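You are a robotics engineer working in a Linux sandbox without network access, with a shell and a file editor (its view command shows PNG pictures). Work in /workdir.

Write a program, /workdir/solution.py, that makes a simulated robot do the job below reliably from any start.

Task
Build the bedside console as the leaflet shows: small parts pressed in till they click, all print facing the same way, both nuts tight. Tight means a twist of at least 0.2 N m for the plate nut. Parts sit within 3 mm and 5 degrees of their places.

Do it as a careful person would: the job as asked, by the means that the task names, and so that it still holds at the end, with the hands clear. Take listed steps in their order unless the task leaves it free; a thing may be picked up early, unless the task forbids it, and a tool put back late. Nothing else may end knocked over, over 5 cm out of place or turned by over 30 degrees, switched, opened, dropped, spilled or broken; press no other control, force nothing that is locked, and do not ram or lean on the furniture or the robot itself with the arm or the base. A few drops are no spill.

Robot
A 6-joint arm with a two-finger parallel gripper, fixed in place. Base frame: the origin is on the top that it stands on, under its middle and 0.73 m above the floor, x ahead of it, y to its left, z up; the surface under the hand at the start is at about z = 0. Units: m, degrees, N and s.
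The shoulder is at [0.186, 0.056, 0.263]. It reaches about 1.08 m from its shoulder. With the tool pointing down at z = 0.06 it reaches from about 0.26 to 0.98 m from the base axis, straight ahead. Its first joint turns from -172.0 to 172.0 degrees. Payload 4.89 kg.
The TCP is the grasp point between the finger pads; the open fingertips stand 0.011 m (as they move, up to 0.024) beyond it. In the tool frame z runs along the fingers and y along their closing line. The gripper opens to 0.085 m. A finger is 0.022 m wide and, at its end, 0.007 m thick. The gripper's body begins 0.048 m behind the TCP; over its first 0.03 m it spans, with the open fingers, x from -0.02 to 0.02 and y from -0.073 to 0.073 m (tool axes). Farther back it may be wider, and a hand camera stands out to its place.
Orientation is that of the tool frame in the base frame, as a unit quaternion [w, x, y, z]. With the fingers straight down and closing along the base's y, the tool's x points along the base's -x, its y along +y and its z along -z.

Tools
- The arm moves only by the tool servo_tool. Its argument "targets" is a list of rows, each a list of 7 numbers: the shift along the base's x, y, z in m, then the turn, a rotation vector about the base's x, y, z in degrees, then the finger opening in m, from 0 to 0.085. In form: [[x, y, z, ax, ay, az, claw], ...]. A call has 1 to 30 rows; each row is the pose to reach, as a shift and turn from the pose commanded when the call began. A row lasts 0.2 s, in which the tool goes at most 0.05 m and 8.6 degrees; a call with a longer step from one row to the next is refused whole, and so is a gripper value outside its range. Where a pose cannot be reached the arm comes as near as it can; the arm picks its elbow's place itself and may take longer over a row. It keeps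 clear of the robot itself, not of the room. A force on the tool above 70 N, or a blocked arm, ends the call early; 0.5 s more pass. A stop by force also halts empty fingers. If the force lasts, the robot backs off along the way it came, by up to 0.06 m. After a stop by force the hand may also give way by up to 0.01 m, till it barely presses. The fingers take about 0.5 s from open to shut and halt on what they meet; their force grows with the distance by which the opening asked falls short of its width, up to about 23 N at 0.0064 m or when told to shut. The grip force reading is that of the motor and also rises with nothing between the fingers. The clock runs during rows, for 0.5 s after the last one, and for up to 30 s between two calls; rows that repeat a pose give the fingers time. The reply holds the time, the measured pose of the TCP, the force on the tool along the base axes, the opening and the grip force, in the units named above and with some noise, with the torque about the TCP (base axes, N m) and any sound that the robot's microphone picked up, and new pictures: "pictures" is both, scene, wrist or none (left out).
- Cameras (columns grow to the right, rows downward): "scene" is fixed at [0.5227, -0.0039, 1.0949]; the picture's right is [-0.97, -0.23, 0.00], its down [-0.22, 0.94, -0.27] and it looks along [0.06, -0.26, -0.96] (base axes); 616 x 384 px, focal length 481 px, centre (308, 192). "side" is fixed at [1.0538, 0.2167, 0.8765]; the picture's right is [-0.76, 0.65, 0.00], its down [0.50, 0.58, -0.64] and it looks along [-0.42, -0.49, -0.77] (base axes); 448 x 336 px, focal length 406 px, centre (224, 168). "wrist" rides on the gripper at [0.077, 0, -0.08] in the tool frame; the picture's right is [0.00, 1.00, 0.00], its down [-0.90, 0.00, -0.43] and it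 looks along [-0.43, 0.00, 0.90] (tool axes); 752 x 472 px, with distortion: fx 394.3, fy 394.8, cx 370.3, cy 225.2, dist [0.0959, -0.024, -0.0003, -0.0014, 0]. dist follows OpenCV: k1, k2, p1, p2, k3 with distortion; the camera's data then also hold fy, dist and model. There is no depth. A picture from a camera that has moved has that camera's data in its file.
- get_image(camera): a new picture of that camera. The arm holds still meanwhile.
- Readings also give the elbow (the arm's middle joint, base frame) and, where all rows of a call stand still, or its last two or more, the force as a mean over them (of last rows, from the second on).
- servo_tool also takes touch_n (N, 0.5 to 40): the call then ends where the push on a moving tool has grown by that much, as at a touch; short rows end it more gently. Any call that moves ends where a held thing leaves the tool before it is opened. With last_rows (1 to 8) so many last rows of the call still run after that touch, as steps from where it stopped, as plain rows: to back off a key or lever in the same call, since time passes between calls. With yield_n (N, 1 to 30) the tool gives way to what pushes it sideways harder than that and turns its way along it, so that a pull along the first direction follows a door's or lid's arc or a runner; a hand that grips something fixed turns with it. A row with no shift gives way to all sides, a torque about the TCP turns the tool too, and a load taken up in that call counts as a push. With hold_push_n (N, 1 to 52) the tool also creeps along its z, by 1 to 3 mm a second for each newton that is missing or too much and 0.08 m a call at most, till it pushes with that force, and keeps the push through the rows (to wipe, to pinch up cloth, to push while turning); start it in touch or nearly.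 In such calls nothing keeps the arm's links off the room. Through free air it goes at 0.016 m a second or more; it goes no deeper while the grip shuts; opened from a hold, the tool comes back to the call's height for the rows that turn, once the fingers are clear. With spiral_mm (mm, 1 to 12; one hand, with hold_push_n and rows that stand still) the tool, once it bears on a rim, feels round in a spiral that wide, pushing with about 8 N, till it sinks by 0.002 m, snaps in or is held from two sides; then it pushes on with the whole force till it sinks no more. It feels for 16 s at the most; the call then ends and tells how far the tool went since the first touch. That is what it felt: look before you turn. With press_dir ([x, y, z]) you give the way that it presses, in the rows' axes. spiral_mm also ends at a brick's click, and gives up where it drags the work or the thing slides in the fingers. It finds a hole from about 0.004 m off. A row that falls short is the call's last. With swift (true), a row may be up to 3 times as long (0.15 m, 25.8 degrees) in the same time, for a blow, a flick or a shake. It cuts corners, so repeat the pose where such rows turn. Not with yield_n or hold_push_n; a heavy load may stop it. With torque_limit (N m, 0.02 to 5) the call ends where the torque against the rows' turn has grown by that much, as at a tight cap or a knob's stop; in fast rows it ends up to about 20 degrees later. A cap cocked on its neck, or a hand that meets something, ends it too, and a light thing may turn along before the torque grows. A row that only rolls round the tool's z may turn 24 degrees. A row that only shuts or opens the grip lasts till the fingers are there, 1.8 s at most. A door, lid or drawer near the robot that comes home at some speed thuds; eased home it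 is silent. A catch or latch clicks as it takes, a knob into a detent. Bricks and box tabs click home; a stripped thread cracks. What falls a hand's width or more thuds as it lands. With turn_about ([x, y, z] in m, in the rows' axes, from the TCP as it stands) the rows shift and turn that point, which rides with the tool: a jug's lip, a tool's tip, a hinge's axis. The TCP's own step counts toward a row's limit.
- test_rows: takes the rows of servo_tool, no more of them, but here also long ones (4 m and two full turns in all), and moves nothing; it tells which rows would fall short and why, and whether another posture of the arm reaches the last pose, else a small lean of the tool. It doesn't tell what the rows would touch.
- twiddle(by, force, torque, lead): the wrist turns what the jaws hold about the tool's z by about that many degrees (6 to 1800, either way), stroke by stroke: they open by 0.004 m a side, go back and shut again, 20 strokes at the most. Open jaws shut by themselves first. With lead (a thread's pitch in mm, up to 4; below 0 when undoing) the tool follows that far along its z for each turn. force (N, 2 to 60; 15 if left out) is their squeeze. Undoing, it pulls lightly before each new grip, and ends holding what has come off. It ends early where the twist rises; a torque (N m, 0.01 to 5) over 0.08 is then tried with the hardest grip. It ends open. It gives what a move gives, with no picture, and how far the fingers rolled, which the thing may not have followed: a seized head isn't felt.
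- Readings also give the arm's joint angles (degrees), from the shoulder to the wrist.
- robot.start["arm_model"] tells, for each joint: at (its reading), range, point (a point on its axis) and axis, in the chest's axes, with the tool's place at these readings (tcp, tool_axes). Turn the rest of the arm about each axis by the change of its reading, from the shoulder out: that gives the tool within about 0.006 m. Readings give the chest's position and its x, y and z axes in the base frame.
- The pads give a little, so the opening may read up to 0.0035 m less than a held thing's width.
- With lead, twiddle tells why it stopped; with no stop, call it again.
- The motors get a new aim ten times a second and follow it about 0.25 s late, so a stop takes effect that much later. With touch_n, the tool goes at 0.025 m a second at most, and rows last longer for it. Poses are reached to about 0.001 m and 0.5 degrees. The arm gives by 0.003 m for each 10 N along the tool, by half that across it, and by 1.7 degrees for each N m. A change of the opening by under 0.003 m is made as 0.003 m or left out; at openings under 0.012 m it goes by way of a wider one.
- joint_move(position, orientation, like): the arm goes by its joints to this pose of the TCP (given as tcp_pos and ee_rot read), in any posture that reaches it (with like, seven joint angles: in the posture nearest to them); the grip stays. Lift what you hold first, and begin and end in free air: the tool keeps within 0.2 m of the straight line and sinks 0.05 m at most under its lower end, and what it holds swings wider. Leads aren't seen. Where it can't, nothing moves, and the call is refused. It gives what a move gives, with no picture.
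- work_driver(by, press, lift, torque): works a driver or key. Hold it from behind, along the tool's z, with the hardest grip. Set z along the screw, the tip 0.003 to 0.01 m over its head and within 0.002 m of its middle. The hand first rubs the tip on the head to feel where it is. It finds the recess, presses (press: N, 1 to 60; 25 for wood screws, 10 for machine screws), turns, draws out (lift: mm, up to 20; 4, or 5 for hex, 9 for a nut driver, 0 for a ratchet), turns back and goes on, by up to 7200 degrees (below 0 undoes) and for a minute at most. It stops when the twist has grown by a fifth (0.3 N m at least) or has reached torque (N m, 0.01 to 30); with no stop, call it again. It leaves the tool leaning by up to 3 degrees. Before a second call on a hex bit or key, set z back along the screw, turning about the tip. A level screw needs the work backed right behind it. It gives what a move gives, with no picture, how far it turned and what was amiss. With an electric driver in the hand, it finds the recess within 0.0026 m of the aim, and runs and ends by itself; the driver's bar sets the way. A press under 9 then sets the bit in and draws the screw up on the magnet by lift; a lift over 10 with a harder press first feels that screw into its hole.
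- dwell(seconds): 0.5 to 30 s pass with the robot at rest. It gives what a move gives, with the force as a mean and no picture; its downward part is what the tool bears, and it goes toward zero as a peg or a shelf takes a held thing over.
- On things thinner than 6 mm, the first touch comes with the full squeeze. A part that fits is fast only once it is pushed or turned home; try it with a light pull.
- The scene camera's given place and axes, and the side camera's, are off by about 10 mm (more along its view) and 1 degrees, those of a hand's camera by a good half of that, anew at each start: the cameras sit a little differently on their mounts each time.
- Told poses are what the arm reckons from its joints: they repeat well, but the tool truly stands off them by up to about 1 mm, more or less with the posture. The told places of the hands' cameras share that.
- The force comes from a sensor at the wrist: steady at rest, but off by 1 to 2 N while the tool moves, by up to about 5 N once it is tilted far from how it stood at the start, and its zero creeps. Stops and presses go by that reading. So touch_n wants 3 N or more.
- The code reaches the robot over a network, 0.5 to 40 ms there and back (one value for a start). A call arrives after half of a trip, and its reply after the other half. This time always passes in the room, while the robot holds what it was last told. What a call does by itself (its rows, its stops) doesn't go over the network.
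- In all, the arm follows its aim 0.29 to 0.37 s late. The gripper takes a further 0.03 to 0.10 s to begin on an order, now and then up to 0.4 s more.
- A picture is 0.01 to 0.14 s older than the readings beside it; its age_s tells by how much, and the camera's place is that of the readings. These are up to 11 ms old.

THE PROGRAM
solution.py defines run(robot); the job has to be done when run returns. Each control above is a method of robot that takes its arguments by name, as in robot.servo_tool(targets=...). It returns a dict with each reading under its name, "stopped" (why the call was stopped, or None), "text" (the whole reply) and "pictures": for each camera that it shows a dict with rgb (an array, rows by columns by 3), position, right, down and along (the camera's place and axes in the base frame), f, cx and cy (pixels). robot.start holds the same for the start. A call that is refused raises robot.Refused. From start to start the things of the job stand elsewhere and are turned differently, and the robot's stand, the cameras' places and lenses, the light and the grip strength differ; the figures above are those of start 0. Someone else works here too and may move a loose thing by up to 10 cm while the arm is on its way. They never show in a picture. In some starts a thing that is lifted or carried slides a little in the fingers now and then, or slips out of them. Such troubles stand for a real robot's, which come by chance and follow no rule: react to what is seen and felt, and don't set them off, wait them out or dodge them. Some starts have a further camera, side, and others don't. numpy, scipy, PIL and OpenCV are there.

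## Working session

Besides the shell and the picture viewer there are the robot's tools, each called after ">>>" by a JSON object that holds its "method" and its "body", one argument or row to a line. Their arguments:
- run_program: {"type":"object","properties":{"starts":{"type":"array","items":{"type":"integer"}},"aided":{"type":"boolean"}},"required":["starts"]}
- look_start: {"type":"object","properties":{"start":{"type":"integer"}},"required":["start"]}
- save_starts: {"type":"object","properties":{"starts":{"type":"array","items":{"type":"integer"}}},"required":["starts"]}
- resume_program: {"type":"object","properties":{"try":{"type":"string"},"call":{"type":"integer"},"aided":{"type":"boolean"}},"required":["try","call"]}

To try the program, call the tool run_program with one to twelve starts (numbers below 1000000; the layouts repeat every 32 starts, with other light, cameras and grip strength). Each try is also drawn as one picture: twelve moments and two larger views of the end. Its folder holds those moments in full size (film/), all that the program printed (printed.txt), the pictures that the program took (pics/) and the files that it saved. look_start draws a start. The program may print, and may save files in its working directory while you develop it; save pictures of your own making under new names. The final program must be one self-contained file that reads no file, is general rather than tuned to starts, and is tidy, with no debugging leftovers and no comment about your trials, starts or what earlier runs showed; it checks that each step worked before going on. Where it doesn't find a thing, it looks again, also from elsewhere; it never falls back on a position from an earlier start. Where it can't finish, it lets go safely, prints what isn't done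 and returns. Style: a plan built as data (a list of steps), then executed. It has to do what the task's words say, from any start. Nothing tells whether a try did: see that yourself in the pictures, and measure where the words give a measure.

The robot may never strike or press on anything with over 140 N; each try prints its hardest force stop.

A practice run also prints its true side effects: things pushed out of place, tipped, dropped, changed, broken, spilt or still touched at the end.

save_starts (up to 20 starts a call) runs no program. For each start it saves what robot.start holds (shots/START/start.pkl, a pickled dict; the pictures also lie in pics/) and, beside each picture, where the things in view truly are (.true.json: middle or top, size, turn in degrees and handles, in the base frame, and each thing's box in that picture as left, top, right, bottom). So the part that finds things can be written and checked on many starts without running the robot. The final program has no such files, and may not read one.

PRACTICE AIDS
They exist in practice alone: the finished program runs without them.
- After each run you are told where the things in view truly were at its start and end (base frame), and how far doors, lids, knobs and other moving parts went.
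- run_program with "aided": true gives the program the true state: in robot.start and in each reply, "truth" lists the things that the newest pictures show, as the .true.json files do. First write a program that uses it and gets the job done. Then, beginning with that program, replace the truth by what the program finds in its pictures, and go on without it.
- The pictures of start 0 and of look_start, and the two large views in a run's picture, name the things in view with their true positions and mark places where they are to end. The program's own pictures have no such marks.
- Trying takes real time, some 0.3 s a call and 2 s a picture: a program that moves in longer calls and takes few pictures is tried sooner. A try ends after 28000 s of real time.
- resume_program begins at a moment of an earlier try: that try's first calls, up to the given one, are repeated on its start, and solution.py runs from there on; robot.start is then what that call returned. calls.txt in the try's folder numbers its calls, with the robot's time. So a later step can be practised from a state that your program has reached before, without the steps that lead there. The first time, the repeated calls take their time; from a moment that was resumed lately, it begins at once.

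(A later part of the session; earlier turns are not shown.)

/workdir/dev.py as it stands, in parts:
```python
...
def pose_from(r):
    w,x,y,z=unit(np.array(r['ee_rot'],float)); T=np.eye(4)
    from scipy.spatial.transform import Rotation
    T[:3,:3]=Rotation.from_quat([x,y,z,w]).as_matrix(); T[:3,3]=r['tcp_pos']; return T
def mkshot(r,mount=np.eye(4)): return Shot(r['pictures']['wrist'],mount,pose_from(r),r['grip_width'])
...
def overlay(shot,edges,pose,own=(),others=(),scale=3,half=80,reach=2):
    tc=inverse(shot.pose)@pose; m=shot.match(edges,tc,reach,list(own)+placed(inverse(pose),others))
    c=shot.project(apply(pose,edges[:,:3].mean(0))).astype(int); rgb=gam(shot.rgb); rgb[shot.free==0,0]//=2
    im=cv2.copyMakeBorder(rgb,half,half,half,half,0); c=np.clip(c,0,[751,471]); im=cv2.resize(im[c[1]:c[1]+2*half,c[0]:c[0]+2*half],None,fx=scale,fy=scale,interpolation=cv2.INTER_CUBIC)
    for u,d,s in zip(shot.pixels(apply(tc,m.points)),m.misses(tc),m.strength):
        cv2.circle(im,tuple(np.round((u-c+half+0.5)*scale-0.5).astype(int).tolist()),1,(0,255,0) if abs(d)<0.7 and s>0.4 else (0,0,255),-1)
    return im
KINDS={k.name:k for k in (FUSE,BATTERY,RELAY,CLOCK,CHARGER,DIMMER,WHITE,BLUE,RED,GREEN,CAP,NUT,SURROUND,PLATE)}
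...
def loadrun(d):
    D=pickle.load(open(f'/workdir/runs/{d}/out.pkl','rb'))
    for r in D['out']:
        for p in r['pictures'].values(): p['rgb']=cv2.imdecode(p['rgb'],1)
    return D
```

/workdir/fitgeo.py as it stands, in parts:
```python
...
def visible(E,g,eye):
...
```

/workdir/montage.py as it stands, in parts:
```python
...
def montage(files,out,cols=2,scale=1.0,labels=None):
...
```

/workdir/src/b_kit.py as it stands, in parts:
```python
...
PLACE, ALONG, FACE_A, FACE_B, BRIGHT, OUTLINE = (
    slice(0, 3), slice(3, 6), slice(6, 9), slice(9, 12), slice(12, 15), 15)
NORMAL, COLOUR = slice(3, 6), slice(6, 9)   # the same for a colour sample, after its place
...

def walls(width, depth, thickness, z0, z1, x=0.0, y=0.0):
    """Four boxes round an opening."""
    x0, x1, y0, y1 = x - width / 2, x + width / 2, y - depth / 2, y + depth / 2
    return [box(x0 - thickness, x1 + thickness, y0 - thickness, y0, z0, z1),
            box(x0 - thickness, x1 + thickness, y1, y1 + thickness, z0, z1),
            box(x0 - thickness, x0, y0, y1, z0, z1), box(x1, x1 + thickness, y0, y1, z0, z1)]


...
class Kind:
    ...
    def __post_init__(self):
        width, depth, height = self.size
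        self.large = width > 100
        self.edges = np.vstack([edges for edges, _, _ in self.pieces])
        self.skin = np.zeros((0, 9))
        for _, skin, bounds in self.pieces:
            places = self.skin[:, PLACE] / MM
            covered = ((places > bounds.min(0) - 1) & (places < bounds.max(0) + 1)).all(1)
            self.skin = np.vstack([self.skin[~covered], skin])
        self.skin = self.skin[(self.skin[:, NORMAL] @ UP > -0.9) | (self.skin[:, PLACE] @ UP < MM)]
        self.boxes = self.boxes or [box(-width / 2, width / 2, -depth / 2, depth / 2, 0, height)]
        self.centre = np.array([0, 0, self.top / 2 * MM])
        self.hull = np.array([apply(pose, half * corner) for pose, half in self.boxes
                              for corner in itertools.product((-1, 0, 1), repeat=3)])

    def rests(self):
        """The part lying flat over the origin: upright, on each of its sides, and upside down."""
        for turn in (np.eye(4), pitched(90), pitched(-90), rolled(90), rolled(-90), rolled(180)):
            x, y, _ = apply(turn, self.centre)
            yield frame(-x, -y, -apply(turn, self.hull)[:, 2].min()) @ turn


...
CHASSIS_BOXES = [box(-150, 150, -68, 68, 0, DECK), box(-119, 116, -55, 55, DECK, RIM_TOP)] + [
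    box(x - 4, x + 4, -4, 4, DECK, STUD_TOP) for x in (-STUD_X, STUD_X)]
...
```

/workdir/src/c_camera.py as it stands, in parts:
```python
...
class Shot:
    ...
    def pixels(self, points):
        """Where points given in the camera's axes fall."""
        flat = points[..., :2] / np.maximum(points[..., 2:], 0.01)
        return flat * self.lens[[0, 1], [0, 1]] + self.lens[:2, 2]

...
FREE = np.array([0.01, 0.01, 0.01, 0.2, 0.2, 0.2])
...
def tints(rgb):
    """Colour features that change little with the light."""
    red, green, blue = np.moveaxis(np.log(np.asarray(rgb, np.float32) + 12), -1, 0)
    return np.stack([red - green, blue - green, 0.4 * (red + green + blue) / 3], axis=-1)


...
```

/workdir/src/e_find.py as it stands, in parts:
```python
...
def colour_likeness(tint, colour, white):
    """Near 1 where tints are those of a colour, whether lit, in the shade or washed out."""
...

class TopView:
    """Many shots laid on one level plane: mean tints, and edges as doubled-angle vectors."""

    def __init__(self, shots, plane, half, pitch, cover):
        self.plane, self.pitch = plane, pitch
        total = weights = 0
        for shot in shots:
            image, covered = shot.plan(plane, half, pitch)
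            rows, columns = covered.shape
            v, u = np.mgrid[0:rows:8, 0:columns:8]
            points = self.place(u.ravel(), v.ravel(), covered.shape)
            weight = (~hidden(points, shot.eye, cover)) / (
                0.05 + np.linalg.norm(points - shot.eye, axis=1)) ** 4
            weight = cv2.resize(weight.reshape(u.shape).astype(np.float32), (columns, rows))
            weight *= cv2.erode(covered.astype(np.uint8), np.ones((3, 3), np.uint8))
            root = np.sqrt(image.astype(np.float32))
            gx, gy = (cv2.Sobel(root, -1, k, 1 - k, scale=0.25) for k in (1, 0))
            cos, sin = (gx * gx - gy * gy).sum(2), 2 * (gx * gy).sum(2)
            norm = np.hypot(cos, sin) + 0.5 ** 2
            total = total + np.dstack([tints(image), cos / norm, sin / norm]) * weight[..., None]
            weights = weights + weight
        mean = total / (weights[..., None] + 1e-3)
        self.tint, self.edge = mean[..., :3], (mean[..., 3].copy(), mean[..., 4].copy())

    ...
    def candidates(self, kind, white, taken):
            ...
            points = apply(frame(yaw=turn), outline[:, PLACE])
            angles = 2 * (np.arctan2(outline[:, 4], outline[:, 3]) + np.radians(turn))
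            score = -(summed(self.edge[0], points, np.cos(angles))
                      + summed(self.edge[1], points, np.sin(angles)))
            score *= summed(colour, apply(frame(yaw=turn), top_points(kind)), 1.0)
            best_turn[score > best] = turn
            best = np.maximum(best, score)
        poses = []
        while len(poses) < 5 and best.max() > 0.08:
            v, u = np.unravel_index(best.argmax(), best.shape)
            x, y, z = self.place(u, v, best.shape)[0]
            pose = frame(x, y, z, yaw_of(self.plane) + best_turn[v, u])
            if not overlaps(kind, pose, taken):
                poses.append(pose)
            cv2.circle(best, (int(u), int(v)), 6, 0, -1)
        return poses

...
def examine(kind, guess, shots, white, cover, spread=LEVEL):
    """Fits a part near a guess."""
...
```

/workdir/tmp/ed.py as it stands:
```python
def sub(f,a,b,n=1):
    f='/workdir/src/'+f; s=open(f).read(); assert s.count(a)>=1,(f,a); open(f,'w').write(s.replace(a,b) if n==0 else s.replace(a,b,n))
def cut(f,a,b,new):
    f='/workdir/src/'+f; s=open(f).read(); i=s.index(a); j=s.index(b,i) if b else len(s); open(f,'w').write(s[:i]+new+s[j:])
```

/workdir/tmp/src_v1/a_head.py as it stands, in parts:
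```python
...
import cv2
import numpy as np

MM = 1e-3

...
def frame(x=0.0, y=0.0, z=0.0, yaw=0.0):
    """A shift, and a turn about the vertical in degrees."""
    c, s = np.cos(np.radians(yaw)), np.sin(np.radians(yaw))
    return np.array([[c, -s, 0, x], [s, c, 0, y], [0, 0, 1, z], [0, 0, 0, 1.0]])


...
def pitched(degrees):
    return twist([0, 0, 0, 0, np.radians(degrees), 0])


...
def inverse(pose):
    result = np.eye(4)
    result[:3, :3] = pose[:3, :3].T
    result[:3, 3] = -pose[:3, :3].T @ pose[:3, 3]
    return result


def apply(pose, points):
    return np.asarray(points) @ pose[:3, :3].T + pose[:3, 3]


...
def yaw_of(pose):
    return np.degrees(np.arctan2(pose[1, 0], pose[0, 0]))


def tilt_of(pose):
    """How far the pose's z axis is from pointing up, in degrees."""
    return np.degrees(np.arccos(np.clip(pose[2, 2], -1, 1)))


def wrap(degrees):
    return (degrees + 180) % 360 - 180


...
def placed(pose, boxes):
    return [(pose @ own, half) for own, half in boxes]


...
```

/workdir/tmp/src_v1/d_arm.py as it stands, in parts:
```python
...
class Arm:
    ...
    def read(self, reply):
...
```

View /workdir/tmp/m1.png

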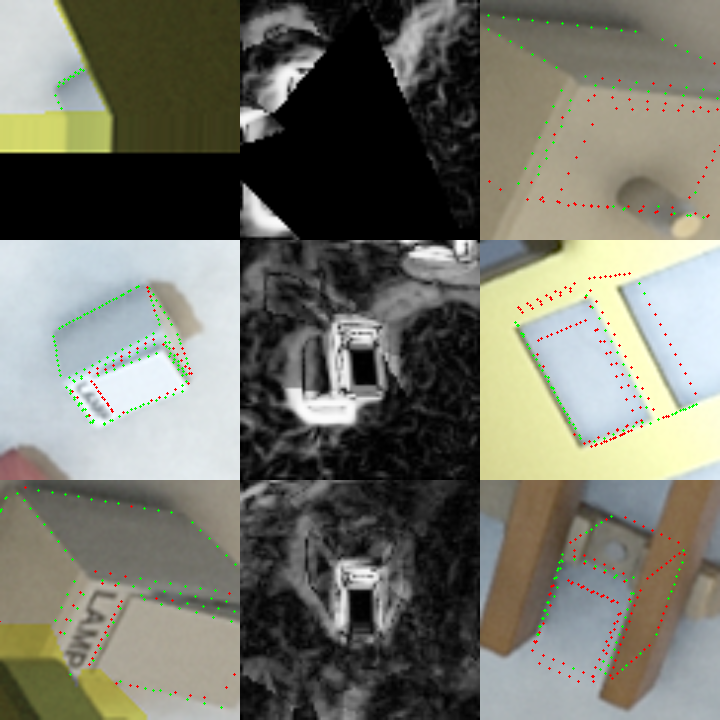

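```bash
cd /workdir; python3 - <<'E'
exec(open('/workdir/tmp/ed.py').read())
sub('b_kit.py','''        self.hull = np.array([apply(pose, half * corner) for pose, half in self.boxes
                              for corner in itertools.product((-1, 0, 1), repeat=3)])
''','''        self.hull = self.edges[:, PLACE]
''')
sub('b_kit.py','''def walls(width''','''def edges_at(pose, edges):
    """An edge model brought to a pose."""
    turned = edges[:, :OUTLINE].reshape(-1, 5, 3) @ pose[:3, :3].T
    turned[:, 0] += pose[:3, 3]
    return np.c_[turned.reshape(-1, OUTLINE), edges[:, OUTLINE]]


def walls(width''')
sub('a_head.py','import numpy as np\n','import numpy as np\nfrom scipy.spatial.transform import Rotation\n')
sub('e_find.py','while len(poses) < 5 and','while len(poses) < 6 and')
sub('e_find.py','''            root = np.sqrt(image.astype(np.float32))
            gx, gy = (cv2.Sobel(root, -1, k, 1 - k, scale=0.25) for k in (1, 0))
            cos, sin = (gx * gx - gy * gy).sum(2), 2 * (gx * gy).sum(2)
''','''            _, _, cos, sin = slopes(image)
''')
sub('e_find.py','''class TopView:''','''def slopes(image):
    """A picture's slopes along its rows and columns, and as vectors of twice their angle."""
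    root = np.sqrt(image.astype(np.float32))
    gx, gy = (cv2.Sobel(root, -1, k, 1 - k, scale=0.25) for k in (1, 0))
    return gx, gy, (gx * gx - gy * gy).sum(2), 2 * (gx * gy).sum(2)


class TopView:''')
open('/workdir/src/e_find.py','a').write('''

# ---------------------------------------------------------------- finding a part that has fallen

class Clues:
    """A shot made ready for rating many poses of one kind of part at once."""

    def __init__(self, shot, kind, white):
        self.shot, smooth = shot, cv2.GaussianBlur(shot.rgb.astype(np.float32), (0, 0), 0.8)
        gx, gy, cos, sin = slopes(smooth)
        ridges = cv2.Canny(*((100 * g).astype(np.int16) for g in (gx, gy)), 14, 28, L2gradient=True) > 0
        angles = np.arctan2(sin, cos)
        self.gaps = np.array([
            cv2.distanceTransform(np.uint8(~ridges | (np.cos(angles - k * np.pi / 4) > -0.7)), cv2.DIST_L2, 3)
            for k in range(8)])
        colours, self.which = np.unique(kind.skin[:, COLOUR], axis=0, return_inverse=True)
        self.colours = np.array([colour_likeness(tints(smooth), colour, white) for colour in colours])
        self.edges, self.skin = kind.edges.astype(np.float32), kind.skin.astype(np.float32)

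    def rate(self, poses, slack, samples):
        """For each pose, the share of its edges that lie within about `slack` metres of one in
        the picture, and the share of its skin that has the right colour."""
        shot, to_camera = self.shot, (inverse(self.shot.pose) @ poses).astype(np.float32)
        turn, shift = to_camera[:, :3, :3].transpose(0, 2, 1), to_camera[:, None, :3, 3]
        eye = -(shift @ to_camera[:, :3, :3])[:, 0]

        def facing(rows, normal):
            return eye @ rows[:, normal].T > (rows[:, normal] * rows[:, PLACE]).sum(1)

        def share(values, visible, cells):
            return (np.where(shot.free[cells], values, 0.3) * visible).sum(1) / (visible.sum(1) + 1)

        edges = self.edges[np.linspace(0, len(self.edges) - 1, samples).astype(int)]
        places, along = edges[:, PLACE] @ turn + shift, edges[:, ALONG] @ turn
        du, dv = (along[..., k] * places[..., 2] - places[..., k] * along[..., 2] for k in (0, 1))
        cells = shot.cells(shot.pixels(places))
        gaps = self.gaps[((np.arctan2(dv, du) * (8 / np.pi) + 16.5).astype(int) % 8, *cells)]
        a, b = facing(edges, FACE_A), facing(edges, FACE_B)
        shape = share(1 / (1 + (gaps * places[..., 2] / (slack * shot.lens[0, 0])) ** 2),
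                      np.where(edges[:, OUTLINE] > 0, a ^ b, a | b), cells)
        rows = np.linspace(0, len(self.skin) - 1, min(samples // 2, len(self.skin))).astype(int)
        cells = shot.cells(shot.pixels(self.skin[rows, PLACE] @ turn + shift))
        return shape, share(self.colours[(self.which.ravel()[rows], *cells)],
                            facing(self.skin[rows], NORMAL), cells)


class Ground:
    """The height of the table and of the things on it, round a pose on the table."""
    PITCH, CELLS = 2 * MM, 500

    def __init__(self, middle, boxes):
        self.corner, self.table = middle[:2, 3] - self.PITCH * self.CELLS / 2, middle[2, 3]
        self.heights = np.full((self.CELLS, self.CELLS), self.table, np.float32)
        corners = np.array(list(itertools.product((-1, 1), repeat=3)))
        for points in sorted((apply(pose, half * corners) for pose, half in boxes),
                             key=lambda points: points[:, 2].max()):
            cv2.fillConvexPoly(self.heights, cv2.convexHull(self.cells(points)), points[:, 2].max())

    def cells(self, points):
        return np.clip((points[..., :2] - self.corner) / self.PITCH, 0, self.CELLS - 1).astype(np.int32)

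    def gap(self, kind, poses):
        """How far a part floats over the ground in each of these poses."""
        points = kind.hull[::3 if kind.large else 5] @ poses[:, :3, :3].transpose(0, 2, 1) + poses[:, None, :3, 3]
        cells = self.cells(points)
        return (points[..., 2] - self.heights[cells[..., 1], cells[..., 0]]).min(1)


def likely_poses(kind, near, shots, white, ground):
    """Poses round a place in which a part may lie, however it has fallen. Many random poses are
    let down on the ground, and the best of them are improved in ever smaller steps."""
    random = np.random.default_rng(len(shots))
    clues = [Clues(shot, kind, white) for shot in shots]
    quarter_turns = Rotation.create_group("O").as_matrix()

    def rate(poses, slack, samples):
        ratings = []
        for batch in np.array_split(poses, len(poses) // 2000 + 1):
            shape, colour = np.mean([clue.rate(batch, slack, samples) for clue in clues], axis=0)
            gap = ground.gap(kind, batch)
            ratings.append(shape * colour - 20 * np.maximum(np.abs(gap + 0.003) - 0.006, 0))
        return np.concatenate(ratings)

    def shaken(poses, count, shift, turns):
        """So many copies of each pose, shifted at random and turned about the part's centre."""
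        poses = np.repeat(poses, count, axis=0)
        centres = poses[:, :3, :3] @ kind.centre + poses[:, :3, 3] + random.normal(0, shift, (len(poses), 3))
        poses[:, :3, :3] = turns(poses[:, :3, :3])
        poses[:, :3, 3] = centres - poses[:, :3, :3] @ kind.centre
        return poses

    def tipped(spread):
        return lambda axes: Rotation.from_rotvec(random.normal(0, spread, (len(axes), 3))).as_matrix() @ axes

    def tumbled(axes):
        flat = tipped((0, 0, 4))(quarter_turns[random.integers(24, size=len(axes))])
        return np.where(random.random((len(axes), 1, 1)) < 0.5, flat, tipped(2)(flat))

    def let_down(poses):
        poses[:, 2, 3] -= np.concatenate([ground.gap(kind, batch) for batch in np.array_split(poses, 50)])
        return poses

    def best_of(poses, count, slack, samples, keep):
        """The best of each run of `count` poses, and of these the `keep` best."""
        ratings = rate(poses, slack, samples).reshape(-1, count)
        best = np.arange(len(ratings)) * count + ratings.argmax(1)
        return poses[best[np.argsort(-ratings.max(1))[:keep]]]

    def improved(poses, schedule):
        for step, keep in schedule:
            trials = shaken(poses, 30, step, tipped(step / np.abs(kind.hull - kind.centre).max()))
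            trials[::30] = poses
            poses = best_of(trials, 30, max(0.7 * step, 0.8 * MM), 120, keep)
        return poses

    def distinct(poses, count):
        chosen = []
        for pose in poses:
            if all(not alike(kind, pose, other) for other in chosen):
                chosen.append(pose)
        return np.array(chosen[:count])

    turns = tipped((0.12, 0.08, 0.25)) if kind.large else tumbled
    poses = best_of(let_down(shaken(near[None], 60000, 0.045, turns)), 1, 4 * MM, 48, 400)
    if not kind.large:
        poses = best_of(let_down(shaken(poses, 150, 4 * MM, tumbled)), 150, 3 * MM, 48, 300)
    poses = improved(poses, [(4 * MM, 200), (3 * MM, 150), (3 * MM, 100), (2 * MM, 80), (2 * MM, 60),
                             (1.2 * MM, 60), (1.2 * MM, 60), (0.7 * MM, 60)])
    if not kind.large:
        poses = shaken(distinct(poses, 3), 24, 0, lambda axes: axes @ np.resize(quarter_turns, axes.shape))
        poses = improved(poses, [(2 * MM, 72), (1.2 * MM, 60), (1.2 * MM, 50), (0.7 * MM, 50)])
    return distinct(poses, 12)


def alike(kind, a, b):
    """Whether two poses of a part look much the same."""
    off = inverse(a) @ b
    spin = abs(wrap(yaw_of(off) * 360 / kind.symmetry)) * kind.symmetry / 360 if kind.symmetry else 0
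    return (np.linalg.norm(apply(off, kind.centre) - kind.centre) < 5 * MM
            and max(tilt_of(off), spin) < (3 if kind.large else 15))


def levelled(kind, pose, table):
    """The pose laid flat on the table if it is nearly so."""
    for rest in kind.rests():
        off = pose @ inverse(rest)
        flat = frame(*apply(pose, kind.centre)[:2], table, yaw_of(off)) @ rest
        if np.abs(apply(flat, kind.hull) - apply(pose, kind.hull)).max() < 2.5 * MM:
            return flat
    return pose
''')
E
cat > tmp/t25.py <<'E'
exec(open('/workdir/dev.py').read())
# locate on toppled data
from itertools import groupby
ims=[]
for d in sys.argv[1].split(','):
    D=loadrun(d); ch=D['chassis']
    for tag,rs in groupby(D['out'],key=lambda r:r['tag']):
        rs=list(rs)
        if not('rest' in tag or 'dropped' in tag): continue
        if len(sys.argv)>2 and not any(a in tag for a in sys.argv[2:]): continue
        K=KINDS[tag.rsplit(' ',1)[0]]
        if 'dropped' in tag: near=pose_from(rs[0])@pitched(180); rs=rs[1:5]
        else: near=rs[0]['pose']
        shots=[mkshot(r,D['mount']) for r in rs if 'dropped' in tag or 'pose' in r]
        T=[t for r in rs for t in r['truth'] if t['name']==K.name]
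        if not T: print(tag,'not in view'); continue
        t=min(T,key=lambda t:np.linalg.norm(near[:2,3]-t['centre'][:2]))
        near=frame(0.02,-0.03)@near
        boxes=placed(ch,CHASSIS_BOXES); t0=time.time(); G=Ground(frame(*near[:2,3],ch[2,3]),boxes)
        P=likely_poses(K,near,shots,D['white'],G); t1=time.time()
        S=sorted([examine(K,p,shots,D['white'],boxes,FREE) for p in P],key=lambda s:-s.weight)
        def err(s): return '%.0fmm t%.0f m%.2f w%.0f'%(np.linalg.norm(apply(s.pose,[0,0,K.size[2]*MM/2])-t['centre'])*1e3,tilt_of(s.pose),s.merit,s.weight)
        print('%-22s'%tag,'true tilt',t['tilt'],'|',' | '.join(err(s) for s in S[:3]),'| %.1fs %.1fs'%(t1-t0,time.time()-t1),flush=True)
        ims.append(overlay(shots[0],K.edges,S[0].pose,half=70,scale=1.2))
montage(ims,'tmp/m1.png',7)
E
python3 tmp/t25.py 014_start1,011_start3,011_start4
```

```text
dimmer module rest0    true tilt 0 | 1mm t0 m0.73 w69 | 12mm t180 m0.65 w59 | 12mm t91 m0.36 w17 | 5.3s 0.2s
dimmer module rest1    true tilt 90 | 1mm t90 m0.58 w51 | 11mm t90 m0.57 w49 | 8mm t179 m0.34 w13 | 5.6s 0.2s
dimmer module rest5    true tilt 180 | 2mm t180 m0.61 w53 | 11mm t0 m0.59 w50 | 3mm t93 m0.32 w10 | 5.2s 0.2s
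red switch rest0       true tilt 0 | 1mm t0 m0.74 w78 | 6mm t180 m0.49 w34 | 6mm t180 m0.49 w34 | 5.3s 0.5s
red switch rest3       true tilt 90 | 1mm t90 m0.71 w73 | 6mm t90 m0.49 w38 | 6mm t90 m0.44 w29 | 5.1s 0.5s
red switch rest5       true tilt 171 | 1mm t171 m0.57 w46 | 1mm t171 m0.57 w46 | 5mm t9 m0.45 w33 | 5.2s 0.5s
dimmer cap rest0       true tilt 0 | 97mm t1 m0.49 w20 | 97mm t179 m0.41 w8 | 97mm t102 m0.24 w-0 | 5.0s 0.2s
plate nut rest0        true tilt 0 | 1mm t0 m0.72 w39 | 7mm t179 m0.53 w21 | 5mm t92 m0.41 w13 | 5.0s 0.2s
plate nut rest1        true tilt 90 | 1mm t89 m0.58 w27 | 6mm t91 m0.47 w17 | 5mm t171 m0.41 w12 | 4.7s 0.2s
relay rest0            true tilt 0 | 1mm t2 m0.62 w40 | 3mm t87 m0.41 w18 | 5mm t16 m0.33 w8 | 3.8s 0.2s
relay rest1            true tilt 90 | 2mm t91 m0.60 w39 | 5mm t4 m0.42 w19 | 5mm t81 m0.31 w7 | 3.8s 0.2s
relay rest5            true tilt 180 | 2mm t180 m0.58 w38 | 3mm t92 m0.34 w10 | 6mm t160 m0.32 w9 | 3.7s 0.2s
fuse rest0             true tilt 0 | 2mm t7 m0.61 w28 | 9mm t38 m0.51 w17 | 6mm t38 m0.51 w17 | 3.8s 0.2s
block battery rest0    true tilt 0 | 2mm t0 m0.77 w57 | 2mm t180 m0.73 w53 | 2mm t180 m0.73 w53 | 3.7s 0.3s
clock module rest3     true tilt 90 | 1mm t91 m0.75 w94 | 1mm t89 m0.51 w50 | 1mm t91 m0.50 w47 | 4.1s 0.4s
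clock module rest5     true tilt 180 | 2mm t180 m0.72 w75 | 2mm t180 m0.72 w75 | 1mm t0 m0.51 w52 | 3.9s 0.4s
charging module rest5  true tilt 180 | 1mm t180 m0.63 w39 | 1mm t180 m0.63 w39 | 2mm t90 m0.49 w28 | 3.8s 0.3s
white switch rest2     true tilt 90 | 1mm t90 m0.54 w47 | 6mm t90 m0.44 w32 | 6mm t90 m0.41 w26 | 3.7s 0.3s
charging module dropped true tilt 0 | 2mm t0 m0.82 w68 | 2mm t180 m0.69 w44 | 2mm t180 m0.69 w44 | 3.6s 0.3s
teak surround dropped  true tilt 0 | 2mm t0 m0.85 w113 | 2mm t0 m0.85 w113 | 11mm t0 m0.73 w91 | 2.9s 0.1s
fuse dropped           true tilt 0 | 2mm t2 m0.67 w35 | 2mm t2 m0.65 w32 | 2mm t19 m0.55 w25 | 3.7s 0.2s
red switch dropped     true tilt 0 | 2mm t0 m0.86 w100 | 7mm t179 m0.57 w47 | 7mm t180 m0.57 w47 | 3.9s 0.3s
```

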